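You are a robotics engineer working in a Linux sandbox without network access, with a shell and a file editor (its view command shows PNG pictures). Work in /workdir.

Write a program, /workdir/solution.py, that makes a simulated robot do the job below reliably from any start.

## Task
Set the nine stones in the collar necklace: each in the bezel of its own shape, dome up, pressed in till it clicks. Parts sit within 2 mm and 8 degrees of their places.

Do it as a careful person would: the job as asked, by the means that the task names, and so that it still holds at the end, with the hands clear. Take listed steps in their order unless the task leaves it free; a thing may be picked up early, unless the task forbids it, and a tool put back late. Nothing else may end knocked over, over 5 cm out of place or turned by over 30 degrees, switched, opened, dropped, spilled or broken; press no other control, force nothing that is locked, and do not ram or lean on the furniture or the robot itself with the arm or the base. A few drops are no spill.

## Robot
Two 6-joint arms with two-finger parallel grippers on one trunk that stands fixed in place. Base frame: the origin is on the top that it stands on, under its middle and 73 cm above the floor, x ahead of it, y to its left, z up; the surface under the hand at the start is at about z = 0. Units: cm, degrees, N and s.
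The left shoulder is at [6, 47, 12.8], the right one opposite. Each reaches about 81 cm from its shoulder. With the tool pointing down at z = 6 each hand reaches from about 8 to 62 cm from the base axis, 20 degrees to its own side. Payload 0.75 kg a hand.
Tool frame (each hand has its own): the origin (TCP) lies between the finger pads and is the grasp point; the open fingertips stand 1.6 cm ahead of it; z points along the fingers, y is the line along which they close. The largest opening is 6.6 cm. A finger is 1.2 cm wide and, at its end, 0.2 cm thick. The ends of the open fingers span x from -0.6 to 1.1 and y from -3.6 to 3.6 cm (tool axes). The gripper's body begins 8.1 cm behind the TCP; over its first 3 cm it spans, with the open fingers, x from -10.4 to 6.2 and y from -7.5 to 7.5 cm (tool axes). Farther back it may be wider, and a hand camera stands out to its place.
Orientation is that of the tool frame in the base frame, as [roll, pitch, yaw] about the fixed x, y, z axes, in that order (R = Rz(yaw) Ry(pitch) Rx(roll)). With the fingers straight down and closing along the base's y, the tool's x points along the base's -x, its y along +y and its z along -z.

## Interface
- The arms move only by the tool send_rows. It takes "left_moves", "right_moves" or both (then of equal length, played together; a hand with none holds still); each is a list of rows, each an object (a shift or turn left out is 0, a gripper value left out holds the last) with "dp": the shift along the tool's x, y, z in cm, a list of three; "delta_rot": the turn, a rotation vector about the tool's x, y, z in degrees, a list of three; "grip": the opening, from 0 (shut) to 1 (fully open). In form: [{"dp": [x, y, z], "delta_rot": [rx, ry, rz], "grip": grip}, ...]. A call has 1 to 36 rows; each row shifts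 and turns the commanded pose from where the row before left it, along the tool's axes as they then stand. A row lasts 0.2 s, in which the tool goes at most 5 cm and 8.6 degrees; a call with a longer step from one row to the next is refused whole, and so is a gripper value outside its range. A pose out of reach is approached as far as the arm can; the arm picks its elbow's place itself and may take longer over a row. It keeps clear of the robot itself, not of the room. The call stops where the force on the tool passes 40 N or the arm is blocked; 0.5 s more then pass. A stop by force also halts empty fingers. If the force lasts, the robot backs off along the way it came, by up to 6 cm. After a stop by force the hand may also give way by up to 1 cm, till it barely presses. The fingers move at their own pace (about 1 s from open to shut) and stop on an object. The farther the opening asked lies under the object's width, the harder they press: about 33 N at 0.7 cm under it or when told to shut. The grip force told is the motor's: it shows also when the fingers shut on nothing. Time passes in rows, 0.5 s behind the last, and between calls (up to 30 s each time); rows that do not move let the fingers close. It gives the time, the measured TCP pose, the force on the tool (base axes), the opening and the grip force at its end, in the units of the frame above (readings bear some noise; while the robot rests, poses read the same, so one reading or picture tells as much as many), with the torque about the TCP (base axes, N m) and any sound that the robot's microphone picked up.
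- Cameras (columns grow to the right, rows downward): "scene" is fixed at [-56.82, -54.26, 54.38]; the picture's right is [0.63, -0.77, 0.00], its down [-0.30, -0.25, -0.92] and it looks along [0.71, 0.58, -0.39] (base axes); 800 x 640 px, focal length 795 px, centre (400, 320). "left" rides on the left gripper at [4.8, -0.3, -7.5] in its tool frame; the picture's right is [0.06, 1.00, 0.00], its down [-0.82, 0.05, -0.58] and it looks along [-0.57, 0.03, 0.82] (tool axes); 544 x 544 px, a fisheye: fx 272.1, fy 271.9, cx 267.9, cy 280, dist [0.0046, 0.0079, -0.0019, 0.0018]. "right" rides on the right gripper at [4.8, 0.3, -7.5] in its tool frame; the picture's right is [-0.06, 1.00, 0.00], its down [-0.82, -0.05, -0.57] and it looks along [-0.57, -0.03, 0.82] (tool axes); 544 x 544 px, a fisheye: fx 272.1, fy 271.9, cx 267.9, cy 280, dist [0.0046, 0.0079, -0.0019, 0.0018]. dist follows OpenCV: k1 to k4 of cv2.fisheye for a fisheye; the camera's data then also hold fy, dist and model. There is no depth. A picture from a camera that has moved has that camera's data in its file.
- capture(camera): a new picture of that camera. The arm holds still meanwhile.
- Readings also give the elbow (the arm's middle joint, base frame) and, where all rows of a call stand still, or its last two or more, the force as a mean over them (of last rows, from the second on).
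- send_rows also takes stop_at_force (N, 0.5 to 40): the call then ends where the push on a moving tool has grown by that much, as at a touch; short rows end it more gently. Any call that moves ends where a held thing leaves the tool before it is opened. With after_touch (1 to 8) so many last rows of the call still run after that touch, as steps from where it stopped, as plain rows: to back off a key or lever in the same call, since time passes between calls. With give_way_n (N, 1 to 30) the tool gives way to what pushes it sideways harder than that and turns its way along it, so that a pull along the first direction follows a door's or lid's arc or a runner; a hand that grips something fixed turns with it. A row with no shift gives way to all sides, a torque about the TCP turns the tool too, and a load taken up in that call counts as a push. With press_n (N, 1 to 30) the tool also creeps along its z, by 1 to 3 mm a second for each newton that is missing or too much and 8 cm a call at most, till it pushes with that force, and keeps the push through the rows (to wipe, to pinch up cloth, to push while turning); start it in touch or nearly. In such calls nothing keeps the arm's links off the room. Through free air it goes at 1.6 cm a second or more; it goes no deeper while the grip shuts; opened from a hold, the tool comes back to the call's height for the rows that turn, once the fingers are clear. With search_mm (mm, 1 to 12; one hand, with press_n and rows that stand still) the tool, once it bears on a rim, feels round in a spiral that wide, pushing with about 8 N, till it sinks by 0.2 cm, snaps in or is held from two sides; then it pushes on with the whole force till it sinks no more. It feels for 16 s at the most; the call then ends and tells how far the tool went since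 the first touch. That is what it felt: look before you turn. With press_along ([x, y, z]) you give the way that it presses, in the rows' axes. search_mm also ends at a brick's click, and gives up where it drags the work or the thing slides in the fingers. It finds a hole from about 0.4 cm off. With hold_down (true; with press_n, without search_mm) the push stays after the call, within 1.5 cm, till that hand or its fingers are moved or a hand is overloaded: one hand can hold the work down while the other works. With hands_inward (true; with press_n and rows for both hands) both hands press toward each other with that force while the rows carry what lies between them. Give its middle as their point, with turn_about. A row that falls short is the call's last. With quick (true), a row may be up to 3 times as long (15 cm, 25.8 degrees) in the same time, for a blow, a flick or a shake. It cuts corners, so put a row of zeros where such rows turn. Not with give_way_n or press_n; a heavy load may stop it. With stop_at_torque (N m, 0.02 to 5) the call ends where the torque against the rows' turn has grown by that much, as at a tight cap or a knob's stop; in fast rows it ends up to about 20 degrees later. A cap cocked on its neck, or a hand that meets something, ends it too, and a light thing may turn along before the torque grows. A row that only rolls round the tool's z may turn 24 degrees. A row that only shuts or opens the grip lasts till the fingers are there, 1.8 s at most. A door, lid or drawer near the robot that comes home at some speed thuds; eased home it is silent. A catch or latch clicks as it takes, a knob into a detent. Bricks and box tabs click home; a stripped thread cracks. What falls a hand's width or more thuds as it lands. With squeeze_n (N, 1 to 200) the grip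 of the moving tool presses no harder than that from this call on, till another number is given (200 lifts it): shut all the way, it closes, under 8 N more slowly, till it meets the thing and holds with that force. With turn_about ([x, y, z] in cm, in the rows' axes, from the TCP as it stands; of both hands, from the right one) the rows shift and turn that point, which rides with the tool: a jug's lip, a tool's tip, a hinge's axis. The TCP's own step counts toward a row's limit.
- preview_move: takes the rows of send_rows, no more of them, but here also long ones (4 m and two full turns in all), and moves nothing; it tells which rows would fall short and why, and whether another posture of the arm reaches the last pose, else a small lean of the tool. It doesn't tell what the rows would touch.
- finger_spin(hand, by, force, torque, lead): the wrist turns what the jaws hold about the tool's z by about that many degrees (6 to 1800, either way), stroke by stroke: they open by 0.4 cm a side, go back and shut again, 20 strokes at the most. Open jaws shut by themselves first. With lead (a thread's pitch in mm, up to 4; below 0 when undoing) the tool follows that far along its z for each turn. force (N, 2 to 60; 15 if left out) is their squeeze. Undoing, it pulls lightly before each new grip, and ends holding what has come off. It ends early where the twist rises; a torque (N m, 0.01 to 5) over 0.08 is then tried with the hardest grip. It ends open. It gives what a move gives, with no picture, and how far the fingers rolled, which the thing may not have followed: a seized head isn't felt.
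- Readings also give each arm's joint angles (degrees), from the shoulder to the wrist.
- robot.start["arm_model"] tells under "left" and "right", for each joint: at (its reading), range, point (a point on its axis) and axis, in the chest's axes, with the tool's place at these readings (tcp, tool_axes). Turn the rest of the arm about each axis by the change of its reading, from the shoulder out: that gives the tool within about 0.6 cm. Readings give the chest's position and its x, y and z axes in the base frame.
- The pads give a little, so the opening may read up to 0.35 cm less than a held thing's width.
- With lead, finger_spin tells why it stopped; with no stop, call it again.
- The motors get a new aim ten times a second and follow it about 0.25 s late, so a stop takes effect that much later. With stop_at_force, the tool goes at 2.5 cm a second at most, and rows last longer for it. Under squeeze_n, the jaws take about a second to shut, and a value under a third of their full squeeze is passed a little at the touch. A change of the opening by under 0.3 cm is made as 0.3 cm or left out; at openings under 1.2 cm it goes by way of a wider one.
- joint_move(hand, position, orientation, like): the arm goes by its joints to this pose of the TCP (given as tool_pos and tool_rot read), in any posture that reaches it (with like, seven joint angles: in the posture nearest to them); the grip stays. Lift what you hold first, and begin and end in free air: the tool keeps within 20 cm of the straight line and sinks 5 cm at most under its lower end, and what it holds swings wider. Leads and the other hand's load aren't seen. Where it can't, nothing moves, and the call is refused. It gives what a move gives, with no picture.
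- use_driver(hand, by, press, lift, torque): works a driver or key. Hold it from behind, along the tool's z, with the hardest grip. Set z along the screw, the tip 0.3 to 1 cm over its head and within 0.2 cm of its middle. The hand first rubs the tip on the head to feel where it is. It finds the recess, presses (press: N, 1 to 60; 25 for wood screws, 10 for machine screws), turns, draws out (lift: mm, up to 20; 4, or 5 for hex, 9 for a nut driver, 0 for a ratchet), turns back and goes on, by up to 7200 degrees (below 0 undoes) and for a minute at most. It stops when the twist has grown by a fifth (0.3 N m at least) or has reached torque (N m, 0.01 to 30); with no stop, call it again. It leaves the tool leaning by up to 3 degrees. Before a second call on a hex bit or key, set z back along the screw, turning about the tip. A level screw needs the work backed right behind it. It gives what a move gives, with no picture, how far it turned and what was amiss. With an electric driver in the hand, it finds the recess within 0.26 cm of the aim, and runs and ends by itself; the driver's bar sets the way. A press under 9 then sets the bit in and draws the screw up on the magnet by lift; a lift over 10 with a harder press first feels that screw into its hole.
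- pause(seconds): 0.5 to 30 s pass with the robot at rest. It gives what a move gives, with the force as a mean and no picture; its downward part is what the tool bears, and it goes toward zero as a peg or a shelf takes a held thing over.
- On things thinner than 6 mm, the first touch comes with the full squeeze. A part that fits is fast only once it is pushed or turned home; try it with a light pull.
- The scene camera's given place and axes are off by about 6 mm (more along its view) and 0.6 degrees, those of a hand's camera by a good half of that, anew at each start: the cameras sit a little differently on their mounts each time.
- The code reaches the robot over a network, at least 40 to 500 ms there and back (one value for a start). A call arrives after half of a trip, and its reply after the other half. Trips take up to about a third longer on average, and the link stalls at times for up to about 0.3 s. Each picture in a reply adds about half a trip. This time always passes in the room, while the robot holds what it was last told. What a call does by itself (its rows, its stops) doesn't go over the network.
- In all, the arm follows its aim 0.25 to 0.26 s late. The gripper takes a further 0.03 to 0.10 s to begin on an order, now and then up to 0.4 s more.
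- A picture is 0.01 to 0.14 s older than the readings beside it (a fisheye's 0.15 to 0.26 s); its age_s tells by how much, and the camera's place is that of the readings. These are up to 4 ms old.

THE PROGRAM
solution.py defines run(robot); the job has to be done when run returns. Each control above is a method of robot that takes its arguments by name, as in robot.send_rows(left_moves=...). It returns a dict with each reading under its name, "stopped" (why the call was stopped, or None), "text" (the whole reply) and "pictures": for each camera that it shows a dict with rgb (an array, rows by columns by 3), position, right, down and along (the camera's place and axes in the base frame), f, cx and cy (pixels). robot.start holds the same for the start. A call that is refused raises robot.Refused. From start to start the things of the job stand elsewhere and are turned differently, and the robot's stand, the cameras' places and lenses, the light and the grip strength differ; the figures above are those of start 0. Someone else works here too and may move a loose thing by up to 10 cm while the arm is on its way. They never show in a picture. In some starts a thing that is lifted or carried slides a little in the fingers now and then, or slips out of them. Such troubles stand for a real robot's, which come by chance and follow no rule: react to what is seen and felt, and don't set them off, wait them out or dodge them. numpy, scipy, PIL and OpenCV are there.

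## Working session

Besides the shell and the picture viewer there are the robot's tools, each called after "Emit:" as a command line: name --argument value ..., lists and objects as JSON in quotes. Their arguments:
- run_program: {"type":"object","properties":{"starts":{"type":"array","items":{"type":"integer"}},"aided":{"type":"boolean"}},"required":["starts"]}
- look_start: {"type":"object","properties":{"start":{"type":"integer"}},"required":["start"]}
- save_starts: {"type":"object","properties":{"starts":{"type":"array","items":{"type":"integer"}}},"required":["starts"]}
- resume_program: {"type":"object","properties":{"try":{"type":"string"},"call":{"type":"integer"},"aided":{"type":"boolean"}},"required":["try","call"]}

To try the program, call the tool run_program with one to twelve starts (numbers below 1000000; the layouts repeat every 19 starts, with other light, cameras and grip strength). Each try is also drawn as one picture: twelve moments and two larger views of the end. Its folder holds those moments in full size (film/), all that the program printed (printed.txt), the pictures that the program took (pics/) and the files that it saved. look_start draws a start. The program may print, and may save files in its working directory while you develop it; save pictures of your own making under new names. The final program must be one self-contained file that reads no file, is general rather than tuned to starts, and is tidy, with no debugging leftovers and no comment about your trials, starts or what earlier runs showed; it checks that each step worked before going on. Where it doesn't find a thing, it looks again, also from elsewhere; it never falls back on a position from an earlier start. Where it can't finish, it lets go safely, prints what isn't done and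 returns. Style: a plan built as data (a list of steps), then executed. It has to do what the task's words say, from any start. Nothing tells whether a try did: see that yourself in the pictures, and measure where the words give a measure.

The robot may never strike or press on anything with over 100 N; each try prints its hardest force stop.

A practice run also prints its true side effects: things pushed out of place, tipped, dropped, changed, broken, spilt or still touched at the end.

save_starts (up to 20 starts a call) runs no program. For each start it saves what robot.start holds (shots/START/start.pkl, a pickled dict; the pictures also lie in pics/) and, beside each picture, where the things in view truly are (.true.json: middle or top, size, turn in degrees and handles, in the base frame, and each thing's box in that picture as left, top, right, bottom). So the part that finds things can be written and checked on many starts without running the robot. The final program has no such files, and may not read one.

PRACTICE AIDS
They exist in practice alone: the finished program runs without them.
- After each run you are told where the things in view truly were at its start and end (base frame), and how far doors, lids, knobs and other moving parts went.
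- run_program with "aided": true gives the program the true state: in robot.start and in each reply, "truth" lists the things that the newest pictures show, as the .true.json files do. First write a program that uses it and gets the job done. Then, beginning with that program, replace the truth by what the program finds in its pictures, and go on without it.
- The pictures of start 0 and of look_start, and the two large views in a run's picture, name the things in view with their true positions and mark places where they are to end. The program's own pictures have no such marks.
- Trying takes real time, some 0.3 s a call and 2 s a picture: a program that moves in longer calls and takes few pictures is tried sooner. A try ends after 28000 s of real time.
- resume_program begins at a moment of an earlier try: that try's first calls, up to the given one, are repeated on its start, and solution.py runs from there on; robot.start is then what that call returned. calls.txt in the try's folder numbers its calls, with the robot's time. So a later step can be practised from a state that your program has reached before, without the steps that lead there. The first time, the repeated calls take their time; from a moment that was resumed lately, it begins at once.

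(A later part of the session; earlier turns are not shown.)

```bash
cd /workdir; cat dev/p2_vision.py
```

```text
# ---------------------------------------------------------------------------------------------------
# Pictures

def camera_pose(data):
    matrix = pose(data["position"])
    matrix[:3, :3] = Rotation.from_matrix(np.array([data["right"], data["down"], data["along"]]).T).as_matrix()
    return matrix


class Picture:
    """A hand camera's picture, with its fisheye lens, the pose it is taken to have, and where the fingertips show."""

    def __init__(self, data, camera, mount, opening):
        self.rgb = np.asarray(data["rgb"], np.float32)
        self.camera = camera
        self.focal = np.array([data["f"], data["fy"]])
        self.centre = np.array([data["cx"], data["cy"]])
        self.lens = np.r_[data["dist"][::-1], 1]
        self.grey = self.rgb.min(2)
        red, green, blue = np.moveaxis(self.rgb, 2, 0)
        self.chroma = np.stack([0.707 * (red - green), 0.408 * (red + green - 2 * blue)])
        corners = (FINGER[0] + [0, opening / 2, 0]) * [[1, -1, 1], [1, 1, 1]]
        self.tips = self.pixels(transform(inverse(mount), corners))

    def pixels(self, points):
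        """Where points of the camera's frame show."""
        xy, z = points[..., :2], points[..., 2:]
        angle = np.arctan2(np.linalg.norm(xy, axis=-1, keepdims=True), z)
        return unit(xy) * angle * np.polyval(self.lens, angle ** 2) * self.focal + self.centre

    def project(self, points):
        return self.pixels(transform(inverse(self.camera), points))

    def rays(self, pixels):
        """The directions in which these pixels look."""
        xy = (np.asarray(pixels) - self.centre) / self.focal
        radius = angle = np.linalg.norm(xy, axis=1, keepdims=True)
        for _ in range(5):
            angle = radius / np.polyval(self.lens, angle ** 2)
        return np.c_[unit(xy) * np.sin(angle), np.cos(angle)] @ self.camera[:3, :3].T

    def point_at(self, pixel, z):
        """The point at height z that shows at this pixel, or None above the horizon."""
        ray = self.rays([pixel])[0]
        return None if ray[2] > -0.15 else self.camera[:3, 3] + ray * (z - self.camera[2, 3]) / ray[2]

    def shows(self, pixels, between_fingers=False):
        """Which pixels lie in the picture and are not covered by the fingers."""
        u, v = pixels[..., 0], pixels[..., 1]
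        height, width = self.grey.shape
        inside = (u > 4) & (v > 4) & (u < width - 5) & (v < height - 5)
        inside &= np.linalg.norm(pixels - self.centre, axis=-1) < 1.075 * self.focal[0]
        (left, left_v), (right, right_v) = self.tips
        outside = np.maximum(np.maximum(left - u, u - right), 0)
        free = v < np.interp(u, [left, right], [left_v, right_v]) - 7 + np.minimum(0.36 * outside, 40)
        return inside & (free | (between_fingers & (u > left) & (u < right) & (v < left_v + 150)))


def sample(image, pixels):
    return ndimage.map_coordinates(image, [pixels[..., 1], pixels[..., 0]], order=1, mode="nearest")


def profiles(image, pixels, normals, reach):
    """The image along each normal, in quarter pixels and a little beyond the reach."""
    steps = np.arange(-reach - 2, reach + 2.01, 0.25)
    line = pixels[:, None] + normals[:, None] * steps[:, None]
    return sum(sample(image, line + side * across(normals)[:, None]) for side in (-1, 0, 1)) / 3


def steepest_fall(values, reach, least):
    """Where each profile falls fastest, counted from its middle, and whether that is a clear edge."""
    steps = np.arange(-reach - 2, reach + 2.01, 0.25)
    fall = -4 * ndimage.gaussian_filter1d(values, 3, axis=1, order=1)
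    peak = np.zeros(fall.shape, bool)
    peak[:, 8:-8] = (fall[:, 8:-8] >= fall[:, 7:-9]) & (fall[:, 8:-8] > fall[:, 9:-7])
    best = np.clip(np.argmax(np.where(peak, fall * np.exp(-0.35 * (steps / reach) ** 2), 0), axis=1), 1, None)
    rows = np.arange(len(best))
    before, top, after = fall[rows, best - 1], fall[rows, best], fall[rows, best + 1]
    offset = steps[best] + 0.125 * (before - after) / np.minimum(before - 2 * top + after, -1e-6)
    return offset, peak[rows, best] & (top > least)


@dataclass
class Fit:
    pose: np.ndarray  # in the camera's frame
    spread: np.ndarray  # covariance of a twist in the thing's own frame
    points: int  # outline points that should show
    match: float  # the share of them that lie on an edge


def fit_outline(picture, guess, sigmas, find_edges, reaches, blur=0.8):
    """Moves a thing's pose in the camera's frame till its outline lies on the picture's edges.

    find_edges(pose, reach) gives the outline's points in the thing's frame, and for each its normal in
    the picture, the offset of the nearest edge, whether there is one, and a weight. sigmas tell how
    sure the guess is, as a twist in the thing's frame; blur, how many pixels an edge may be off.
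    """
    twist, prior = np.zeros(6), np.diag(1 / np.square(sigmas))
    for reach in reaches:
        points, normals, offsets, found, weights = find_edges(guess @ from_twist(twist), reach)
        if found.sum() < 8:
            return Fit(guess, np.linalg.inv(prior), len(points), 0.0)

        def along_normals(at):
            return np.sum(picture.pixels(transform(guess @ from_twist(at), points)) * normals, axis=1)

        edges = along_normals(twist) + offsets
        for _ in range(4):
            now = along_normals(twist)
            slopes = np.stack([(along_normals(twist + 1e-4 * axis) - now) / 1e-4 for axis in np.eye(6)], 1)
            trust = found * weights / (1 + (4 * (edges - now) / reach) ** 2)
            normal_matrix = slopes.T @ (slopes * trust[:, None]) + prior
            twist = twist + np.linalg.solve(normal_matrix, slopes.T @ (trust * (edges - now)) - prior @ twist)
    match = np.mean(found & (abs(edges - along_normals(twist)) < blur))
    return Fit(guess @ from_twist(twist), np.linalg.inv(normal_matrix), len(points), match)


def edge_normals(picture, seen_pose, points, tangents):
    """Pixels of points on edges, and the edges' normals there."""
    pixels = picture.pixels(transform(seen_pose, points))
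    return pixels, across(unit(picture.pixels(transform(seen_pose, points + 0.01 * tangents)) - pixels))


def fit_fingers(picture, mount, opening):
    """The tool's pose in the frame of its own camera, from the fingers' outline."""
    points, tangents = [], []
    for side in (-1, 1):
        corners = (FINGER + [0, opening / 2, 0]) * [1, side, 1]
        for start, end, count, margin in ((2, 0, 24, 0.06), (0, 1, 8, 0.2), (1, 3, 24, 0.06)):
            edge = corners[end] - corners[start]
            points.append(corners[start] + np.linspace(margin, 1 - margin, count)[:, None] * edge)
            tangents.append(np.tile(side * edge, (count, 1)))
    points, tangents = np.vstack(points), np.vstack(tangents)
    brightness = picture.rgb.mean(2)

    def find_edges(tool, reach):
        pixels, normals = edge_normals(picture, tool, points, tangents)
        return (points, normals, *steepest_fall(profiles(brightness, pixels, normals, reach), reach, 5), 1.0)

    fits = [fit_outline(picture, inverse(mount) @ pose((x, 0, 0)), [1, 1, 1, 0.01, 0.01, 0.01], find_edges,
                        (20, 12, 7, 4, 2, 2)) for x in (0, -0.5, 0.5)]
    return max(fits, key=lambda fit: fit.match)


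def visible_edges(picture, seen_pose, edges):
    """Those of the necklace's edges that should show: points, directions to the dark side, weights."""
    from_dark = np.sum((inverse(seen_pose)[:2, 3] - edges[:, :2]) * edges[:, 2:4], axis=1) > 0
    points = with_z(edges[:, :2], np.where(from_dark, edges[:, 5], edges[:, 4]))
    shown = picture.shows(picture.pixels(transform(seen_pose, points)))
    return points[shown], edges[shown, 2:4], edges[shown, 6]


def fit_necklace(picture, necklace, edges, doubt):
    """The necklace's pose in the camera's frame; doubt is how far, in cm, the guess may be off."""
    guess = inverse(picture.camera) @ necklace
    colourful = cv2.dilate(np.uint8(np.linalg.norm(picture.chroma, axis=0) > 35), np.ones((9, 9), np.uint8))
    smooth = ndimage.gaussian_filter(picture.grey, 2.5)

    def contrast(seen_pose):
        points, to_dark, _ = visible_edges(picture, seen_pose, edges[::2])
        light, dark = (sample(smooth, picture.pixels(transform(seen_pose, points + with_z(side * to_dark, 0))))
                       for side in (-0.25, 0.25))
        return np.clip(light - dark, -40, 40).sum()

    def find_edges(seen_pose, reach):
        points, to_dark, weights = visible_edges(picture, seen_pose, edges)
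        pixels, normals = edge_normals(picture, seen_pose, points, with_z(across(to_dark), 0))
        bare = sample(colourful, pixels) == 0
        offsets, found = steepest_fall(profiles(picture.grey, pixels, normals, reach), reach, 4)
        return points[bare], normals[bare], offsets[bare], found[bare], weights[bare]

    if doubt < 0.5:
        return fit_outline(picture, guess, [1, 1, 1, 3, 3, 3], find_edges, (6, 4, 3, 2, 2))
    grid = np.arange(-doubt, doubt + 0.01, 0.3)
    starts = [max((guess @ level((x, y, z), yaw) for x in grid for y in grid), key=contrast)
              for z in (-0.8, 0.8) for yaw in (-3, 3)]
    fits = [fit_outline(picture, start, [2, 2, 2, 4, 4, 4], find_edges, (12, 9, 7, 5, 4, 3, 3, 2, 2)) for start in starts]
    return max(fits, key=lambda fit: fit.match * fit.points)


def search_necklace(picture):
    """The likeliest rough poses of the necklace: a light collar on a pad that is darker and duller than all else."""
    cell, half, yaws = 0.3, 42, range(0, 360, 6)
    xs, ys = np.arange(-5, 62, cell), np.arange(-55, 55, cell)
    table = np.stack([*np.meshgrid(xs, ys, indexing="ij"), np.full((len(xs), len(ys)), PLATE_TOP)], -1)
    pixels = picture.project(table)
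    shown = picture.shows(pixels, between_fingers=True)
    vividness = np.log(sample(picture.rgb.mean(2) + 2 * np.linalg.norm(picture.chroma, axis=0), pixels) + 20)
    plan = np.where(shown, vividness, vividness[shown].mean()).astype(np.float32)
    outer, inner = plate_edges()
    pad = PAD_HALF * [[1, 1], [1, -1], [-1, -1], [-1, 1]]
    areas = [(pad, 0), (np.vstack([outer, inner[::-1]]), 1)] + [(b.shape.outline + [b.x, b.y], 0) for b in BEZELS]
    scores = []
    for yaw in yaws:
        pattern = np.ones((2 * half + 1, 2 * half + 1), np.float32)
        for polygon, value in areas:
            corners = polygon @ level((0, 0, 0), yaw)[:2, :2].T / cell + half
            cv2.fillPoly(pattern, [np.int32(np.round(corners[:, ::-1]))], value)
        scores.append(cv2.matchTemplate(plan, cv2.GaussianBlur(pattern, (0, 0), 1.2), cv2.TM_CCOEFF_NORMED))
    scores = np.array(scores)
    peaks = np.argwhere(scores == ndimage.maximum_filter(scores, (9, 31, 31), mode=("wrap", "nearest", "nearest")))
    best = sorted(peaks, key=lambda peak: -scores[tuple(peak)])[:4]
    return [level((xs[row + half], ys[column + half], 0), yaws[turn]) for turn, row, column in best]


def colour_edges(picture, pixels, normals, reach):
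    """Along the normals of a stone's rough outline: where its colour ends, and whether that is a clear edge."""
    colours = np.stack([profiles(plane, pixels, normals, reach) for plane in picture.chroma], -1)
    inner = [np.median(sample(plane, (pixels + pixels.mean(0)) / 2)) for plane in picture.chroma]
    towards_stone = unit(inner - colours[:, -1])
    return steepest_fall(np.sum(colours * towards_stone[:, None], -1), reach, 2.5)


def fit_stone(picture, shape, guess, sigmas, reaches=(6, 4, 2.5, 2)):
    """A stone's pose in the camera's frame, from the outline of its colour."""

    def find_edges(seen_pose, reach):
        corners = picture.pixels(transform(seen_pose, shape.mesh))
        hull = cv2.convexHull(np.float32(corners), returnPoints=False)[:, 0]
        first, second, share, normals = trace(corners[hull], 1.5)
        points = shape.mesh[hull[first]] * (1 - share) + shape.mesh[hull[second]] * share
        pixels = picture.pixels(transform(seen_pose, points))
        return (points, normals, *colour_edges(picture, pixels, normals, reach), 1.0)

    return fit_outline(picture, guess, [*sigmas[:5], 0.1 if shape is ROUND else sigmas[5]], find_edges, reaches, 1.2)


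@dataclass
class Spot:
    pixel: np.ndarray  # its middle
    outline: np.ndarray


def colour_spots(picture, shape):
    """Where something of this stone's colour and size shows."""
    hue, saturation, value = np.moveaxis(cv2.cvtColor(cv2.blur(picture.rgb, (3, 3)) / 255, cv2.COLOR_RGB2HSV), 2, 0)
    low, high = shape.hues
    mask = ((hue - low) % 360 < high - low) & (saturation > 0.27) & (value > 0.18)
    if shape in (OVAL, HEXAGON):
        wood = (hue > 25) & (hue < 45) & (saturation > 0.2) & (value > 0.3)
        wood_hue, wood_saturation = (np.median(hue[wood]), np.median(saturation[wood])) if wood.any() else (33, 0.4)
        if shape is OVAL:
            mask &= saturation > 0.38
        else:
            mask &= hue * saturation > 1.42 * wood_hue * wood_saturation
    mask = cv2.morphologyEx(np.uint8(mask), cv2.MORPH_OPEN, np.ones((3, 3), np.uint8))
    mask = cv2.morphologyEx(mask, cv2.MORPH_CLOSE, np.ones((5, 5), np.uint8))
    spots = []
    for contour in cv2.findContours(mask, cv2.RETR_EXTERNAL, cv2.CHAIN_APPROX_NONE)[0]:
        outline = cv2.convexHull(contour)
        hull = cv2.moments(outline)
        if hull["m00"] < 12:
            continue
        pixel = np.array([hull["m10"], hull["m01"]]) / hull["m00"]
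        point = picture.point_at(pixel, BOARD_TOP + 0.6)
        if point is not None and -3 < point[0] < 55 and abs(point[1]) < 52:
            expected = cv2.contourArea(cv2.convexHull(np.float32(picture.project(shape.mesh + point - [0, 0, 0.6]))))
            if 0.25 < hull["m00"] / expected < 1.9:
                spots.append(Spot(pixel, outline[:, 0] * 1.0))
    return spots


def on_wood(picture, shape, place):
    """Whether the bare table shows round a stone."""
    pixels = picture.project(transform(place, with_z(circle(36) * (shape.radius + 1.1), 0)))
    red, green, blue = (sample(picture.rgb[..., plane], pixels[picture.shows(pixels)]) for plane in range(3))
    return np.sum((red > 1.25 * blue) & (green > 1.1 * blue)) > len(red) / 2


def measure_stone(picture, shape, pixel, support):
    """The pose of a stone that stands on its foot at this pixel and height, and how well its outline matches."""
    foot = picture.point_at(pixel, support + 0.6) - [0, 0, 0.6]
    fits = []
    for first_yaw, reaches in ((0, (12, 8, 6, 4, 2.5, 2)), (15, (6, 4, 2.5, 2))):
        fits += [fit_stone(picture, shape, inverse(picture.camera) @ level(foot, first_yaw + yaw),
                           [1, 1, 0.04, 0.2, 0.2, 30], reaches) for yaw in np.arange(0, shape.period, 30)]
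        best = max(fits, key=lambda fit: fit.match)
        seen = picture.camera @ best.pose
        foot[:2] = seen[:2, 3]
    return level(seen[:3, 3], yaw_of(seen)), best.match


def touching_planes(picture, spot):
    """The outward normals of planes that go through the camera and touch a stone all round."""
    first, second, share, normals = trace(spot.outline, 1.0)
    pixels = spot.outline[first] * (1 - share) + spot.outline[second] * share
    offsets, found = colour_edges(picture, pixels, normals, 4)
    rays = picture.rays(pixels + normals * ndimage.median_filter(offsets * found, 5, mode="wrap")[:, None])
    middle = unit(rays.mean(0))
    sideways = circle(36) @ linalg.null_space([middle]).T
    return unit(sideways - np.max(rays @ sideways.T / (rays @ middle)[:, None], axis=0)[:, None] * middle)


def survey_stone(shape, views):
    """The pose of a stone that may lie any way, and how far its outline is off, from (picture, spot) pairs."""
    planes = np.array([touching_planes(*view) for view in views])
    depths = np.array([normals @ picture.camera[:3, 3] for normals, (picture, _) in zip(planes, views)])
    planes = planes.reshape(-1, 3)
    shift_forgiven = np.eye(36) - 0.8 * circle(36) @ circle(36).T / 18  # no camera's place is known exactly

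    def gaps(place):
        return np.max(transform(place, shape.mesh) @ planes.T, axis=0) - depths.ravel()

    def misses(place):
        return (gaps(place).reshape(depths.shape) @ shift_forgiven).ravel()

    def misfit(place):
        return np.minimum(abs(misses(place)), 0.1).mean()

    def refined(start):
        twist = optimize.least_squares(lambda twist: misses(start @ from_twist(twist)), np.zeros(6), loss="cauchy",
                                       f_scale=0.04, x_scale=[1, 1, 1, 50, 50, 50], max_nfev=25).x
        return start @ from_twist(twist)

    fits = []
    for tilt in range(0, 181, 30):
        turns = [level((0, 0, 0), yaw) @ leaning(tilt) @ level((0, 0, 0), spin)
                 for yaw in range(0, 360, 20) for spin in range(0, shape.period, 15)]
        starts = [pose(-np.linalg.lstsq(planes, gaps(turn), rcond=None)[0]) @ turn for turn in turns]
        fits += map(refined, sorted(starts, key=misfit)[:4])
    best = min(fits, key=misfit)
    return best, misfit(best)
```

```bash
cd /workdir; sed -n 1,330p dev/p4_job.py
```

```text
# ---------------------------------------------------------------------------------------------------
# The job

GRIP_HEIGHT = 0.4  # of the fingertips over the foot of the stone that they hold
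GRIP_ROOM = 1.0  # the fingers open this much wider than a stone to take it
RESTING = 2.7  # height of a stone's foot in its bezel before it is pressed
CARRY = 5.0  # height of a carried stone's foot
TRAVEL = 5.8  # least height of the empty fingertips on their way
PUSHES = (8, 20, 26, 32)
BOARD_HALF = np.array([13.0, 27.0])
LEANS = (0, 15, -15, 28, -28)  # of the hand about its closing line, to get past the robot's body
STEEP_LEANS = range(-40, 41, 5)  # to turn a fallen stone up
GRIPPER_CORNERS = ((-10.7, 0, 9.7), (6.0, 0, 7.8))  # what comes lowest when the hand leans
LOOKOUTS = ((24, 20, 27), (36, 24, 24), (14, 24, 24), (28, 4, 19), (40, 10, 16))  # for the left hand
PARKED = (32, 47, 20)
SHOULDER_ROOM = 17.0  # the open hand needs this much
FREE_SPOTS = ((-7.8, -8.6), (-7.8, 8.6), (2.5, -2.5), (2.5, 2.5))  # on the pad, in the necklace's frame
MOST_SETBACKS = 10  # for one bezel or one arm
MOST_PLANS = 80


@dataclass(eq=False)
class Stone:
    shape: Shape
    pose: np.ndarray


@dataclass(eq=False)
class Order:
    """A stone on its way to its bezel, or to a free spot first."""
    stone: Stone
    bezel: Bezel
    arm: Arm
    spot: np.ndarray = None
    held: np.ndarray = None  # the stone's pose in the hand's frame
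    width: float = None  # the opening that is read while it is held
    clicks: int = None  # how many the arm had heard before the stone went in


def outside_box(points, frame, half):
    """Level distance of points from a rectangle, below zero inside it."""
    beyond = abs(transform(inverse(frame), points)[:, :2]) - half
    return np.linalg.norm(np.maximum(beyond, 0), axis=1) + np.minimum(beyond.max(1), 0)


def wall_grip(shape, yaw, lean=0):
    """The hand's pose, in a stone's frame, that holds it by its wall."""
    return level((shape.grip_x, 0, GRIP_HEIGHT + 0.4 * np.sin(np.radians(abs(lean)))), yaw) @ leaning(lean)


def above(hand, floor):
    """A leaning hand's pose, raised if need be so that the corners of its fingertips stay clear of this height."""
    return raised(hand, max(floor + 0.3 + 0.5 * abs(hand[2, 0]) - hand[2, 3], 0))


def clears_stones(hand):
    """Whether the body of a leaning hand stays above the set stones."""
    return transform(hand, GRIPPER_CORNERS)[:, 2].min() > SEAT + STONE_HEIGHT + 0.2


class Job:
    def __init__(self, robot):
        self.robot = robot
        self.arms = [Arm(robot, "right"), Arm(robot, "left")]
        self.necklace = self.board = None
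        self.views, self.loose = [], []
        self.filled, self.clicked = {}, set()  # filled tells the order that brought each bezel its stone
        self.setbacks = Counter()
        self.in_hand = None  # the order whose stone is being carried
        self.awkward = None  # the order whose stone can't be set from where or how it lies
        self.searched = self.inspected = False

    @property
    def empty(self):
        return [bezel for bezel in BEZELS if bezel not in self.filled]

    @property
    def ready_arms(self):
        return [arm for arm in self.arms if arm.calibrated]

    def seat(self, bezel):
        return self.necklace @ bezel.seat

    def goal(self, order):
        return self.seat(order.bezel) if order.spot is None else order.spot

    def support_at(self, point):
        """The height of the foot of a stone at this point, if it isn't on the bare table."""
        if outside_box([point], self.necklace, PAD_HALF)[0] > 0:
            return BOARD_TOP
        on_plate = any(apart(self.seat(bezel), pose(point)) < 2.6 for bezel in BEZELS)
        return RESTING + 0.05 if on_plate else PAD_TOP

    # Getting about

    def way_to(self, arm, hand, height=TRAVEL):
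        """Poses that take the hand over all that is on the table, and past the robot's body; or None."""
        if apart(arm.hand, hand) < 1.5 and abs(wrap(yaw_of(arm.hand) - yaw_of(hand))) < 20:
            return [hand] if arm.clears_body([hand]) else None
        for over in (height, height + 4, height + 9):
            way = [at_height(end, over) for end in (arm.hand, hand) if end[2, 3] < over - 0.5] + [hand]
            if arm.clears_body(way):
                return way
        return None

    def travel(self, arm, hand, height=TRAVEL):
        way = self.way_to(arm, hand, height)
        if way is None:
            raise Trouble(f"the {arm.side} hand has no way to {hand[:3, 3].round(1)}")
        for corner in way:
            arm.move(corner)

    def hand_over(self, arm, point):
        """An upright pose of the hand over a point, as low as it travels and with little turning."""
        for height in (TRAVEL, TRAVEL + 3, TRAVEL + 7):
            hands = [level((*point[:2], height), yaw_of(arm.hand) + turn) for turn in sorted(range(-165, 181, 15), key=abs)]
            for hand in sorted(filter(arm.reaches, hands), key=lambda hand: abs(arm.joints_for(hand)[5]) > 160):
                if self.way_to(arm, hand):
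                    return hand
        raise Trouble(f"the {arm.side} hand can't get over {np.round(point[:2], 1)}")

    def hover(self, arm, place):
        """Brings the open hand over a place, or beside it where that is too near the arm's shoulder."""
        shoulder = arm.pivots[0, :2]
        outwards = place[:2, 3] - shoulder
        arm.open()
        self.travel(arm, self.hand_over(arm, shoulder + unit(outwards) * max(np.linalg.norm(outwards), SHOULDER_ROOM)))

    def go_to(self, arm, place):
        arm.open()
        self.travel(arm, level(np.multiply(place, (1, arm.sign, 1)), 180))

    def park(self, arm):
        if apart(arm.hand, level(np.multiply(PARKED, (1, arm.sign, 1)))) > 5:
            self.go_to(arm, PARKED)

    def make_room_for(self, arm):
        for other in self.arms:
            if other is not arm:
                self.park(other)

    # The necklace

    def sight_necklace(self, arm, picture):
        """The necklace's pose in the camera's frame, or None. Each sighting calibrates the arm further."""
        edges = necklace_edges(self.empty)

        def guesses():
            if arm.sightings:
                yield self.necklace, 0.0
                yield self.necklace, 1.5
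            yield from ((guess, 1.2) for guess in search_necklace(picture))

        for guess, doubt in guesses():
            fit = fit_necklace(picture, guess, edges, doubt)
            if fit.match > 0.7 and fit.points > 70:
                break
        else:
            return None
        seen = picture.camera @ fit.pose
        if self.necklace is None:
            seen = level(picture.camera[:3, 3], yaw_of(seen)) @ pose(-inverse(fit.pose)[:3, 3])
            self.necklace = self.board = at_height(seen, 0)
        elif len(arm.sightings) >= 3 and apart(seen, self.necklace) > 1:
            self.necklace = at_height(level(seen[:3, 3], yaw_of(seen)), 0)
        arm.calibrate(self.necklace, fit)
        return fit.pose

    def look_with_open_hand(self, arm):
        data = self.robot.capture(camera=arm.side)["pictures"][arm.side]
        arm.measure_mount(data)
        self.views.append((arm, arm.joints, arm.picture(data)))
        return self.sight_necklace(arm, self.views[-1][2]) is not None

    def find_necklace(self, arm):
        self.make_room_for(arm)
        for place in LOOKOUTS:
            self.go_to(arm, place)
            if self.look_with_open_hand(arm):
                return
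        raise Trouble("the necklace wasn't found")

    def calibrate(self, arm):
        """Sights the necklace from near by, with the hand turned either way."""
        for x, heading in ((4, 180), (-3, 0), (0, 90 * arm.sign), (0, 180)):
            hand = level(self.necklace[:3, 3] + [x, 7 * arm.sign, 10], heading)
            if not arm.calibrated and arm.reaches(hand):
                self.travel(arm, hand)
                self.look_with_open_hand(arm)
        if not arm.calibrated:
            raise Trouble(f"the {arm.side} arm couldn't be calibrated")

    # Finding stones

    def new_spots(self, picture, shape, but=None):
        """What shows of this shape's colour and is no known stone, but this one; each with its rough pose."""
        known = [(stone.pose, 2.5) for stone in self.loose if stone.shape is shape and stone is not but]
        known += [(self.seat(bezel), 1.8) for bezel in self.filled if bezel.shape is shape]
        spots = []
        for spot in colour_spots(picture, shape):
            def foot_at(z):
                return level(picture.point_at(spot.pixel, z + 0.6) - [0, 0, 0.6])

            if all(apart(foot_at(place[2, 3]), place) > margin for place, margin in known):
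                place = foot_at(self.support_at(foot_at(PAD_TOP)[:3, 3]))
                spots.append((spot, foot_at(0) if place[2, 3] < 1 and on_wood(picture, shape, place) else place))
        return spots

    def note_stones(self, picture, but=None):
        for shape in SHAPES:
            if shape is not but:
                self.loose += [Stone(shape, place) for _, place in self.new_spots(picture, shape)]

    def stones_missing(self):
        return any(sum(s.shape is shape for s in self.loose) < sum(b.shape is shape for b in self.empty)
                   for shape in SHAPES)

    def find_stones(self):
        self.searched = True
        for arm, joints, picture in reversed(self.views):
            picture.camera = arm.hand_at(joints, arm.errors) @ inverse(HAND) @ arm.mount
            self.note_stones(picture)
        self.views = []
        arms = sorted(self.ready_arms, key=lambda arm: abs(arm.hand[1, 3]))
        for place in LOOKOUTS:
            for arm in arms:
                if self.stones_missing():
                    self.make_room_for(arm)
                    self.go_to(arm, place)
                    self.note_stones(arm.look())

    def forget(self, stone):
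        self.loose.remove(stone)
        self.searched = False

    def locate(self, order):
        """Measures an upright stone from right above it, and follows it if it has been moved."""
        arm, stone = order.arm, order.stone
        self.make_room_for(arm)
        for _ in range(4):
            expected = stone.pose
            self.hover(arm, expected)
            picture = arm.look()
            found = [measure_stone(picture, stone.shape, spot.pixel, place[2, 3])
                     for spot, place in self.new_spots(picture, stone.shape, stone) if apart(place, expected) < 12]
            found = [seen for seen, match in found if match > 0.6]
            if not found:
                break
            stone.pose = min(found, key=lambda seen: apart(seen, expected))
            self.note_stones(picture, stone.shape)
            if apart(stone.pose, expected) < 3:
                return
        self.forget(stone)
        raise Trouble(f"the {stone.shape.name} stone isn't where it was")

    def survey(self, order):
        """Measures, from several sides, a stone that may have fallen over or against something."""
        arm, stone, shape = order.arm, order.stone, order.stone.shape
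        self.make_room_for(arm)
        self.hover(arm, stone.pose)
        hands = [level((*stone.pose[:2, 3], TRAVEL), yaw) @ pose((5, 0, 0)) for yaw in range(0, 360, 72)]
        views = []
        for hand in sorted(filter(arm.reaches, hands), key=lambda hand: arm.joints_for(hand)[5]):
            if self.way_to(arm, hand):
                self.travel(arm, hand)
                picture = arm.look()
                spots = sorted(self.new_spots(picture, shape, stone), key=lambda spot: apart(spot[1], stone.pose))
                views += [(picture, spot) for spot, place in spots[:1] if apart(place, stone.pose) < 3]
        seen, misfit = survey_stone(shape, views) if len(views) > 1 else (None, np.inf)
        if misfit > 0.06:
            self.forget(stone)
            raise Trouble(f"the {shape.name} stone isn't where it was")
        stone.pose = seen if tilt_of(seen) > 10 else level(seen[:3, 3], yaw_of(seen))
        if tilt_of(seen) > 10 or all(self.finger_room(stone.pose @ wall_grip(shape, yaw), shape.width + GRIP_ROOM, stone) < 0.2
                                     for yaw in shape.grip_yaws):
            self.awkward = order
            raise Trouble(f"the {shape.name} stone lies awkwardly")

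    # Choosing grips

    def finger_room(self, hand, opening, stone):
        """How near the fingers come to anything but this stone."""
        points = transform(hand, [(x * (0.6 + 0.3 * z), side * (opening / 2 + 0.2 + 0.45 * z), z)
                                  for x in (-1, 0, 1) for side in (-1, 1) for z in (0, 0.45, 0.9)])
        things = [(outside_box(points, self.board, BOARD_HALF), BOARD_RIM),
                  (outside_box(points, self.necklace, PAD_HALF), PAD_TOP)]
        parts = [(other.shape, other.pose, other.pose[2, 3] + STONE_HEIGHT) for other in self.loose if other is not stone]
        parts += [(b.shape, self.seat(b), SEAT + STONE_HEIGHT if b in self.filled else BEZEL_RIM) for b in BEZELS]
        things += [(np.linalg.norm(points[:, :2] - place[:2, 3], axis=1) - shape.radius - 0.1, top)
                   for shape, place, top in parts]
        return min(np.where(points[:, 2] < top, distance, np.inf).min() for distance, top in things)

    def tightness(self, hand, opening, stone):
        return 8 * max(0.7 - self.finger_room(hand, opening, stone), 0)

    def grip_cost(self, arm, hand, opening, stone):
        """How awkward a grip is; infinite where the arm can't take it."""
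        if not arm.reaches(at_height(hand, TRAVEL)):
            return np.inf
        return max(abs(arm.joints_for(hand)[5]) - 155, 0) / 5 + self.tightness(hand, opening, stone)

    def choose_grip(self, order):
        """The hand's pose to take the stone, and the stone's pose in the hand that this gives."""
        arm, stone, shape, goal = order.arm, order.stone, order.stone.shape, self.goal(order)
        inwards = np.degrees(np.arctan2(*(transform(self.necklace, (-1.5, 0, 0)) - goal[:3, 3])[1::-1]))
        for lean in LEANS:
            grips, taking, setting = {}, {}, {}
            for yaw in shape.grip_yaws:
                grips[yaw] = wall_grip(shape, yaw, lean)
                take, put = stone.pose @ grips[yaw], goal @ grips[yaw]
                taking[yaw] = self.grip_cost(arm, take, shape.width + GRIP_ROOM, stone)
                taking[yaw] += abs(wrap(yaw_of(take) - yaw_of(arm.hand))) / 120
                setting[yaw] = self.grip_cost(arm, put, shape.width + 0.2, stone)
                setting[yaw] += 1 - np.cos(np.radians(yaw_of(put) - inwards))
            choices = [min((taking[a] + setting[b], a, b) for b in grips if (a - b) % shape.period == 0) for a in grips]
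            for cost, take, put in sorted(choices):
                if np.isfinite(cost) and self.way_to(arm, stone.pose @ grips[take]):
                    return stone.pose @ grips[take], inverse(grips[put])
        raise Trouble(f"no grip was found for the {shape.name} stone")

    def choose_righting_grip(self, order):
        """The hand's pose and opening for a grip that has room, and from which it can turn the stone upwards."""
        stone = order.stone
        middle = transform(stone.pose, STONE_MIDDLE)
        points = transform(stone.pose, stone.shape.mesh) - middle
        first_yaw = yaw_of(stone.pose @ leaning(-90) if 20 < tilt_of(stone.pose) < 160 else stone.pose)

        def along_closing(yaw):
            return points @ level((0, 0, 0), yaw)[:3, 1]
```

```bash
cd /workdir; sed -n 330,620p dev/p4_job.py; cat dev/s1.py dev/s2.py dev/logwrap.py
```

```text
        choices = []
        for yaw in first_yaw + np.arange(0, 360, 15):
            opening = 2 * abs(along_closing(yaw)).max() + GRIP_ROOM
            slant = abs(np.log(np.ptp(along_closing(yaw + 5)) / np.ptp(along_closing(yaw - 5))))
            for lean, aside in product(STEEP_LEANS, (0, -0.3, 0.3)):
                hand = above(level(middle, yaw) @ leaning(lean) @ pose((aside, 0, -0.4)), middle[2] + points[:, 2].min())
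                if clears_stones(hand):
                    tilt = min(tilt_of(leaning(back) @ inverse(hand) @ stone.pose) for back in range(-30, 41, 5))
                    cost = tilt / 25 + abs(lean) / 100 + 20 * slant + abs(aside) + self.tightness(hand, opening, stone)
                    choices.append((cost, hand, opening))
        order.arm.grip(min(choices, key=lambda choice: choice[0])[2])
        for _, hand, opening in sorted(choices, key=lambda choice: choice[0])[:100]:
            if self.way_to(order.arm, hand):
                return hand, opening
        raise Trouble(f"no grip was found for the {stone.shape.name} stone")

    # Setting a stone

    def grasp(self, order, hand, held, least, most):
        """Takes the stone, which has to stop the fingers between these two openings."""
        arm = order.arm
        over = raised(hand, STONE_HEIGHT - GRIP_HEIGHT + 0.35)
        self.travel(arm, at_height(hand, max(over[2, 3] + 1.2, 4.8)), height=4.8)
        arm.move(over)
        if arm.miss(over) > 0.18:
            arm.come_down(over, 0.18)
        arm.move(hand)
        if arm.miss(hand) > 0.13:
            arm.come_down(hand, 0.1)
        arm.grip(0)
        self.forget(order.stone)
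        if not least < arm.opening < most:
            raise Trouble(f"the grip on the {order.stone.shape.name} stone failed")
        order.held, order.width = pose((inverse(arm.hand) @ hand)[:3, 3] * (1, 0, 1)) @ held, arm.opening
        self.in_hand = order

    def pick_up(self, order):
        width = order.stone.shape.width
        order.arm.grip(width + GRIP_ROOM)
        self.grasp(order, *self.choose_grip(order), width - 0.45, width + 0.25)

    def pick_up_awkward(self, order):
        self.awkward = None
        hand, opening = self.choose_righting_grip(order)
        order.arm.grip(opening)
        self.grasp(order, hand, inverse(hand) @ order.stone.pose, 1, opening - 0.5)

    def measure_in_hand(self, order):
        """Measures the stone in the fingers against the necklace, in one picture."""
        arm, shape = order.arm, order.stone.shape
        if abs(arm.opening - order.width) > 0.4:
            raise Trouble(f"the {shape.name} stone has left the fingers")
        picture = arm.look()
        guess = inverse(picture.camera) @ arm.hand @ order.held
        stone = fit_stone(picture, shape, guess, [0.2, 0.2, 0.12, 1.5, 1.5, 5], (12, 8, 6, 4, 2.5, 2))
        if stone.match < 0.5:
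            raise Trouble(f"the {shape.name} stone doesn't show in the fingers")
        necklace = self.sight_necklace(arm, picture)
        camera = picture.camera if necklace is None else self.necklace @ inverse(necklace)
        order.held = inverse(arm.hand) @ camera @ stone.pose

    def carry(self, order):
        arm = order.arm
        for _ in range(3):
            self.travel(arm, at_height(self.goal(order), CARRY) @ inverse(order.held), height=CARRY + GRIP_HEIGHT)
            self.measure_in_hand(order)
            if apart(arm.hand @ order.held, self.goal(order)) < 0.9:
                return
        raise Trouble(f"the {order.stone.shape.name} stone didn't get over its place")

    def let_go(self, arm):
        self.in_hand = None
        arm.grip(arm.opening + 0.7)
        arm.move(raised(arm.hand, 1.2))
        arm.move(at_height(arm.hand, TRAVEL))

    def put_down(self, order):
        arm = order.arm
        hand = order.spot @ inverse(order.held)
        arm.come_down(raised(hand, 0.4), 0.15)
        arm.move(raised(hand, -0.05), touching=True)
        self.let_go(arm)
        order.stone.pose = order.spot
        self.loose.append(order.stone)

    def lower_in(self, order):
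        """Lowers the stone into its bezel. Where it stays on the rim, it is lifted and measured again."""
        arm, order.clicks = order.arm, order.arm.clicks
        for attempt in range(3):
            if attempt:
                arm.move(raised(arm.hand, 1.0))
                self.carry(order)
            hand = at_height(self.seat(order.bezel), RESTING) @ inverse(order.held)
            arm.come_down(raised(hand, BEZEL_RIM - RESTING + 0.2), 0.08)
            arm.move(raised(hand, -0.18), touching=True)
            if arm.hand[2, 3] < hand[2, 3] + 0.25:
                break
        self.let_go(arm)
        self.filled[order.bezel] = order
        self.inspected = False

    def check_seat(self, order):
        """Makes sure that the stone lies in its bezel."""
        arm, shape, bezel = order.arm, order.stone.shape, order.bezel
        picture = arm.look()
        necklace = self.sight_necklace(arm, picture)
        necklace = inverse(picture.camera) @ self.necklace if necklace is None else necklace
        resting = necklace @ at_height(bezel.seat, RESTING)
        fit = fit_stone(picture, shape, resting, [0.3, 0.3, 0.08, 3, 3, 5])
        off = inverse(resting) @ fit.pose
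        if fit.match < 0.6 or np.linalg.norm(transform(off, (0, 0, 1))[:2]) > 0.22 or abs(yaw_of(off)) > 8:
            self.vacate(bezel)
            self.note_stones(picture)
            raise Trouble(f"the {shape.name} stone isn't in its bezel")

    def vacate(self, bezel):
        del self.filled[bezel]
        self.clicked.discard(bezel)
        self.searched = False

    def press(self, order):
        """Pushes the stone straight down with the shut fingertips, harder and harder, till it clicks."""
        arm, bezel = order.arm, order.bezel
        arm.grip(0)
        if arm.opening > 0.3:
            raise Trouble(f"the {arm.side} fingers don't shut")
        top = at_height(self.hand_over(arm, self.seat(bezel)[:3, 3]), RESTING + STONE_HEIGHT)
        self.travel(arm, at_height(top, TRAVEL))
        arm.come_down(raised(top, 0.3), 0.08)
        arm.move(raised(top, -0.1), touching=True)
        for force in PUSHES:
            if arm.clicks == order.clicks:
                arm.push(raised(top, -0.05), force)
        arm.push(top, 0)
        if arm.clicks > order.clicks:
            self.clicked.add(bezel)
        else:
            self.vacate(bezel)
            order.stone.pose, self.awkward = at_height(self.seat(bezel), RESTING), order
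            self.loose.append(order.stone)
        arm.move(raised(top, 0.8))
        arm.move(at_height(top, TRAVEL))
        if bezel not in self.clicked:
            raise Trouble(f"the {bezel.shape.name} stone didn't click")

    def return_to_bezel(self, order):
        self.make_room_for(order.arm)
        self.hover(order.arm, self.seat(order.bezel))

    def shows_filled(self, picture, bezel):
        middle = raised(self.seat(bezel), STONE_HEIGHT / 2)[:3, 3]
        return any(np.linalg.norm(picture.point_at(spot.pixel, middle[2]) - middle) < 0.9
                   for spot in colour_spots(picture, bezel.shape))

    def inspect(self):
        """Looks the necklace over from above, and from near by where a stone doesn't show in its bezel."""
        self.inspected = True
        arm = min(self.ready_arms, key=lambda arm: abs(arm.hand[1, 3]))
        arm.open()
        self.travel(arm, level(self.necklace[:3, 3] + [2, 7 * arm.sign, 10], 180))
        overview = arm.look()
        for bezel, order in list(self.filled.items()):
            if not self.shows_filled(overview, bezel):
                self.return_to_bezel(order)
                if not self.shows_filled(order.arm.look(), bezel):
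                    self.vacate(bezel)

    def set_aside(self, order):
        """Puts the stone, if it is still between the fingers, on the pad, as upright as the hand can turn it."""
        arm = order.arm
        arm.grip(0)
        if arm.opening < 1:
            self.in_hand = None
            return
        choices = []
        for spot, lean, turn in product(self.free_spots(), STEEP_LEANS, range(-150, 181, 30)):
            place = level((0, 0, 0), yaw_of(arm.hand) + turn) @ leaning(lean) @ order.held
            lowest = transform(place, order.stone.shape.mesh)[:, 2].min()
            place = pose(spot[:3, 3] - (*transform(place, STONE_MIDDLE)[:2], lowest)) @ place
            hand = above(place @ inverse(order.held), PAD_TOP - 0.1)
            if clears_stones(hand):
                choices.append((tilt_of(place) / 10 + apart(spot, self.necklace) / 5 + abs(turn) / 360, hand))
        for _, hand in sorted(choices, key=lambda choice: choice[0]):
            if self.way_to(arm, hand):
                order.spot = hand @ order.held
                self.travel(arm, at_height(hand, TRAVEL))
                self.put_down(order)
                return
        raise Trouble(f"there is no place to put the {order.stone.shape.name} stone")

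    # Planning

    def free_spots(self):
        spots = [self.necklace @ level((x, y, PAD_TOP), 90) for x, y in FREE_SPOTS]
        return [spot for spot in spots if all(apart(spot, stone.pose) > 4 for stone in self.loose)] or spots

    def steps_for(self, stone, bezel):
        """Where no arm reaches both the stone and the bezel, one leaves the stone on the pad for the other."""
        look = self.survey if any(self.setbacks[b] for b in BEZELS if b.shape is bezel.shape) else self.locate
        ends = [at_height(end, TRAVEL) for end in (stone.pose, self.seat(bezel))]
        arm = max(self.ready_arms, key=lambda arm: min(map(arm.spare_reach, ends)))
        steps = []
        if min(map(arm.spare_reach, ends)) < 3:
            giver, arm = (max(self.ready_arms, key=lambda arm: arm.spare_reach(end)) for end in ends)
            spot = max(self.free_spots(), key=lambda spot: min(giver.spare_reach(spot), arm.spare_reach(spot)))
            order = Order(stone, bezel, giver, spot)
            steps += [(step, order) for step in (look, self.pick_up, self.carry, self.put_down)]
        order = Order(stone, bezel, arm)
        return steps + [(step, order)
                        for step in (look, self.pick_up, self.carry, self.lower_in, self.check_seat, self.press)]

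    def freeing_steps(self):
        """These follow a step that left a stone in the fingers or a hand down among the things."""
        if self.in_hand:
            return [(self.set_aside, self.in_hand)]
        return [(self.let_go, arm) for arm in self.arms if arm.hand[2, 3] < TRAVEL - 0.6]

    def righting_steps(self):
        return [(step, self.awkward) for step in (self.pick_up_awkward, self.set_aside)] if self.awkward else []

    def scouting_steps(self):
        steps = [(step, arm) for arm in reversed(self.arms) for step in (self.find_necklace, self.calibrate)
                 if not arm.calibrated and self.setbacks[arm] < MOST_SETBACKS]
        if steps or (self.ready_arms and self.stones_missing() and not self.searched):
            steps.append((self.find_stones,))
        return steps

    def setting_steps(self):
        """Stones in bezels are pressed first; of the others, those on the pad and those of the arm at work."""
        wanted = [bezel for bezel in BEZELS if bezel not in self.clicked and self.setbacks[bezel] < MOST_SETBACKS]
        steps = [(step, self.filled[bezel]) for bezel in wanted if bezel in self.filled
                 for step in (self.return_to_bezel, self.check_seat, self.press)]
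        errands = []
        for shape in SHAPES:
            bezels = [bezel for bezel in wanted if bezel.shape is shape and bezel not in self.filled]
            stones = [stone for stone in self.loose if stone.shape is shape]
            ways = np.reshape([apart(self.seat(bezel), stone.pose) ** 2 for bezel in bezels for stone in stones],
                              (len(bezels), len(stones)))
            errands += [self.steps_for(stones[s], bezels[b]) for b, s in zip(*optimize.linear_sum_assignment(ways))]
        at_work = min(self.arms, key=lambda arm: abs(arm.hand[1, 3]))
        errands.sort(key=lambda errand: (errand[0][1].stone.pose[2, 3] < PAD_TOP - 0.5,
                                         sum(order.arm is not at_work for _, order in (errand[0], errand[-1]))))
        return steps + [step for errand in errands for step in errand]

    def checking_steps(self):
        return [(self.inspect,)] if self.filled and not self.inspected else []

    def plan(self):
        """The steps that follow from what is known now, each a method with its arguments."""
        return (self.freeing_steps() or self.righting_steps() or self.scouting_steps() or self.setting_steps()
                or self.checking_steps())

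    def execute(self, plan):
        """Takes the steps in their order, up to the first that doesn't work."""
        for step, *arguments in plan:
            try:
                step(*arguments)
            except (Trouble, self.robot.Refused) as trouble:
                print(f"Setback: {trouble}.")
                self.setbacks.update(subject.bezel if isinstance(subject, Order) else subject for subject in arguments)
                return

    def report(self):
        for bezel in BEZELS:
            if bezel not in self.clicked:
                state = "its stone hasn't clicked" if bezel in self.filled else "it is empty"
                print(f"Not done: one {bezel.shape.name} bezel; {state}.")
        print(f"{len(self.clicked)} of {len(BEZELS)} stones are set.")


def run(robot):
    job = Job(robot)
    for _ in range(MOST_PLANS):
        plan = job.plan()
        if not plan:
            break
        job.execute(plan)
    job.execute(job.freeing_steps())
    for arm in job.arms:
        job.execute([(job.park, arm)])
    job.report()
exec(open('/workdir/dev/lib.py').read())
S=[]
for run in sys.argv[2:]:
    L=load(run); log=L['log']
    caps=[e for e in log if e['name']=='capture']
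    for i,e in enumerate(log):
        for name,T,mis,views in e.get('surveys',[]):
            V=[]
            for cam,px,ol in views:
                c=[c for c in caps if 'camera' in c.get('notes',{}) and np.allclose(c['notes']['camera'],cam)][0]
                V.append(({k:c[k] for k in ('args','out','file','notes')},px,ol))
            # what came of it
            nxt=[]
            for f in log[i+1:]:
                if f['tag']=='survey' and nxt: break
                if f['tag']!='survey' and (not nxt or nxt[-1]!=f['tag']): nxt.append(f['tag'])
                if 'heard: snap' in f['out'].get('text',''): nxt.append('SNAP'); break
            S.append(dict(run=run,n=e['n'],name=name,T=T,mis=mis,views=V,nxt=nxt))
pickle.dump(S,open(sys.argv[1],'wb'))
ab={'pick_up_awkward':'A','set_aside':'S','pick_up':'P','carry':'C','lower_in':'L','check_seat':'K','press':'R','find_stones':'F','locate':'l','SNAP':'*','put_down':'D'}
last=None
for i,s in enumerate(S):
    m=transform(s['T'],STONE_MIDDLE)
    print(('\n'+s['run']+'\n' if s['run']!=last else '')+f"[{i} {s['name'][:3]} ({m[0]:.0f},{m[1]:.0f},{m[2]:.1f}) {tilt_of(s['T']):.0f} .{s['mis']*1000:03.0f} {''.join(ab.get(x,'?') for x in s['nxt'])[:7]}]",end=' '); last=s['run']
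exec(open('/workdir/dev/lib.py').read())
S=pickle.load(open('sv20.pkl','rb'))
ims=[]
for i in map(int,sys.argv[1:]):
    s=S[i]; sh=SH[s['name']]
    for c,px,ol in (s['views']*2)[:4]:
        P=pic(c); n=len(sh.outline)
        im=draw(P,[(P.project(transform(s['T'],sh.mesh)),(0,255,0),'hull')],px,33 if sh is not TEARDROP else 44,3 if sh is not TEARDROP else 2.25)
        cv2.putText(im,f"{i} {tilt_of(s['T']):.0f}",(2,14),0,0.5,(255,255,255),1); ims.append(im)
grid(ims,8)


# ---- development wrapper
import pickle as _pickle, time as _time, traceback as _tb
_TRACE=[]
def _p(*a): _TRACE.append(' '.join(str(x) for x in a))
_print=print
def print(*a): _print(_n(),*a); _p(*a)
class _Log:
    def __init__(s,r):
        s._r=r; s.start=r.start; s.Refused=r.Refused; s.log=[]; s.tag=''; s.t0=_time.time(); s.clock=0
    def __getattr__(s,name):
        def f(**k):
            t=_time.time()
            o=getattr(s._r,name)(**k)
            s.clock=o.get('clock',s.clock)
            kept=dict(o)
            if 'clock' in o: s.last=o
            if name=='preview_move': kept.pop('truth',None)
            if 'pictures' in o: kept['pictures']={c:{a:b for a,b in p.items() if a!='rgb'} for c,p in (o['pictures'] or {}).items()}
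            s.log.append(dict(name=name,tag=s.tag,args=k,out=kept,wall=_time.time()-t))
            if name=='preview_move':
                if 'fall short' in o['text']: _p('   #%d preview'%len(s.log),o['text'][:120])
            elif name!='capture':
                extra=[l for l in o['text'].split('\n') if not l.startswith(('clock','left_','right_','chest','left joints','right joints','stops so far'))]
                if extra or o.get('stopped'): _p('   #%d TEXT'%len(s.log),extra,o.get('stopped'))
            return o
        return f
    def note(s,**k):
        if s.log: s.log[-1].setdefault('notes',{}).update(k)
_R=[None]
def _patch(owner,name,after=None,before=None):
    f=getattr(owner,name) if not isinstance(owner,dict) else owner[name]
    def g(*a,**k):
        c=before(*a,**k) if before else None
        r=f(*a,**k)
        if after: after(r,c,*a,**k)
        return r
    if isinstance(owner,dict): owner[name]=g
    else: setattr(owner,name,g)
def _n(): return '#%d t=%.0f'%(len(_R[0].log),_R[0].clock)
def _err(s,hand):
    e=to_twist(s.hand@inverse(hand)); e[:3]=s.hand[:3,3]-hand[:3,3]; return e
def _move_after(r,c,s,hand,*a,**k):
    _R[0].note(hand=s.hand,target=hand,q=s.joints,q0=c[0],goal=c[1],aimq=s.solve(s.aim,s.joints),lag=s.lag.state.copy(),lag0=c[2],touching=k.get('touching',False),side=s.side)
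    _p('  ',_n(),s.side[0],'touch' if k.get('touching') else 'move',hand[:3,3],'%.0f'%yaw_of(hand)+(' lean %.0f'%-np.degrees(np.arcsin(hand[2,0])) if abs(hand[2,0])>.1 else ''),'err',_err(s,hand),'F',np.array(_R[0].last[s.side+'_wrist_force']),'w',s.opening)
_patch(Arm,'move',_move_after,lambda s,hand,*a,**k:(s.joints.copy(),s.without_sticking(s.joints_for(hand)),s.lag.state.copy()))
_patch(Arm,'push',lambda r,c,s,hand,f:_p('  ',_n(),s.side[0],'push',f,'err',_err(s,hand),'F',np.array(_R[0].last.get(s.side+'_mean force') or _R[0].last[s.side+'_wrist_force'])))
_patch(Arm,'grip',lambda r,c,s,o:_p('  ',_n(),s.side[0],'grip %.2f'%o,'moved',s.hand[:3,3]-c[:3,3],'w',s.opening,_R[0].last[s.side+'_gripper_force']),lambda s,*a,**k:s.hand)
_patch(Arm,'calibrate',lambda r,c,s,N,fit:_p('  ',_n(),s.side[0],'calib pts',fit.points,'match %.2f'%fit.match,'pred miss',c),lambda s,N,fit:to_twist(inverse(fit.pose)@inverse(s.hand@inverse(HAND)@s.mount)@N))
_patch(Arm,'measure_mount',lambda r,c,s,d:_p('  ',_n(),s.side[0],'mount',s.mount[:3,3],[(round(float(f.match),2),inverse(f.pose)[:3,3]) for f in s.finger_fits[-1:]]))
def _look_after(r,c,s): _R[0].note(camera=r.camera,mount=s.mount.copy(),opening=s.opening,hand=s.hand,q=s.joints,side=s.side)
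_patch(Arm,'look',_look_after)
def _fs_after(r,c,picture,shape,guess,sigmas,*a):
    if sigmas[0]<1:
        _R[0].log[-1].setdefault('fits',[]).append((shape.name,guess,r.pose,r.match,sigmas))
        _p('  ',_n(),'fit_stone',shape.name,'match %.2f'%r.match,'vs guess',to_twist(inverse(guess)@r.pose),'world',to_twist(picture.camera@r.pose))
_patch(globals(),'fit_stone',_fs_after)
def _ms_after(r,c,picture,shape,*a):
    _R[0].log[-1].setdefault('fits',[]).append((shape.name,None,inverse(picture.camera)@r[0],r[1],None))
    _p('  ',_n(),'measure_stone',shape.name,'match %.2f'%r[1],to_twist(r[0]))
_patch(globals(),'measure_stone',_ms_after)
def _sv_after(r,c,shape,views):
    _R[0].log[-1].setdefault('surveys',[]).append((shape.name,r[0],r[1],[(p.camera,s.pixel,s.outline) for p,s in views]))
    print('survey',shape.name,len(views),'views; middle',transform(r[0],STONE_MIDDLE),'tilt %.0f towards %.0f misfit %.3f'%(tilt_of(r[0]),yaw_of(r[0]@leaning(-90)),r[1]))
_patch(globals(),'survey_stone',_sv_after)
def _step_before(name):
    def f(job,*a):
        o=a[0] if a else None
        _R[0].tag=name
        _p(_n(),'STEP',name,getattr(o,'side',''),*((o.stone.shape.name,o.arm.side,o.stone.pose[:3,3],'bezel',BEZELS.index(o.bezel)) if isinstance(o,Order) else ()))
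    return f
def _step_after(r,c,job,*a):
    o=a[0] if a else None
    _R[0].note(necklace=job.necklace,held=getattr(o,'held',None),empty=[BEZELS.index(b) for b in job.empty])
    if o is None and job.necklace is not None: _p('    necklace',to_twist(job.necklace),'loose',[(s.shape.name[0],s.pose[:3,3].round(1).tolist()) for s in job.loose])
    if isinstance(o,Order) and o.held is not None and _R[0].tag in ('pick_up','pick_up_awkward','carry'): _p('    held',to_twist(o.held))
for _s in _STEPS:
    if hasattr(Job,_s): _patch(Job,_s,_step_after,_step_before(_s))
_run=run
def run(robot):
    np.set_printoptions(precision=2,suppress=True,linewidth=250)
    r=_R[0]=_Log(robot)
    try: _run(r)
    except Exception: _tb.print_exc(file=__import__('sys').stdout)
    finally:
        print('wall',round(_time.time()-r.t0),'in pictures',round(sum(e['wall'] for e in r.log if e['name']=='capture')),'n',sum(e['name']=='capture' for e in r.log),'in moves',round(sum(e['wall'] for e in r.log if e['name']!='capture')),'clock',r.clock)
        open('trace.txt','w').write('\n'.join(_TRACE)+'\n')
        _pickle.dump(dict(start=robot.start,log=r.log),open('log.pkl','wb'))
```

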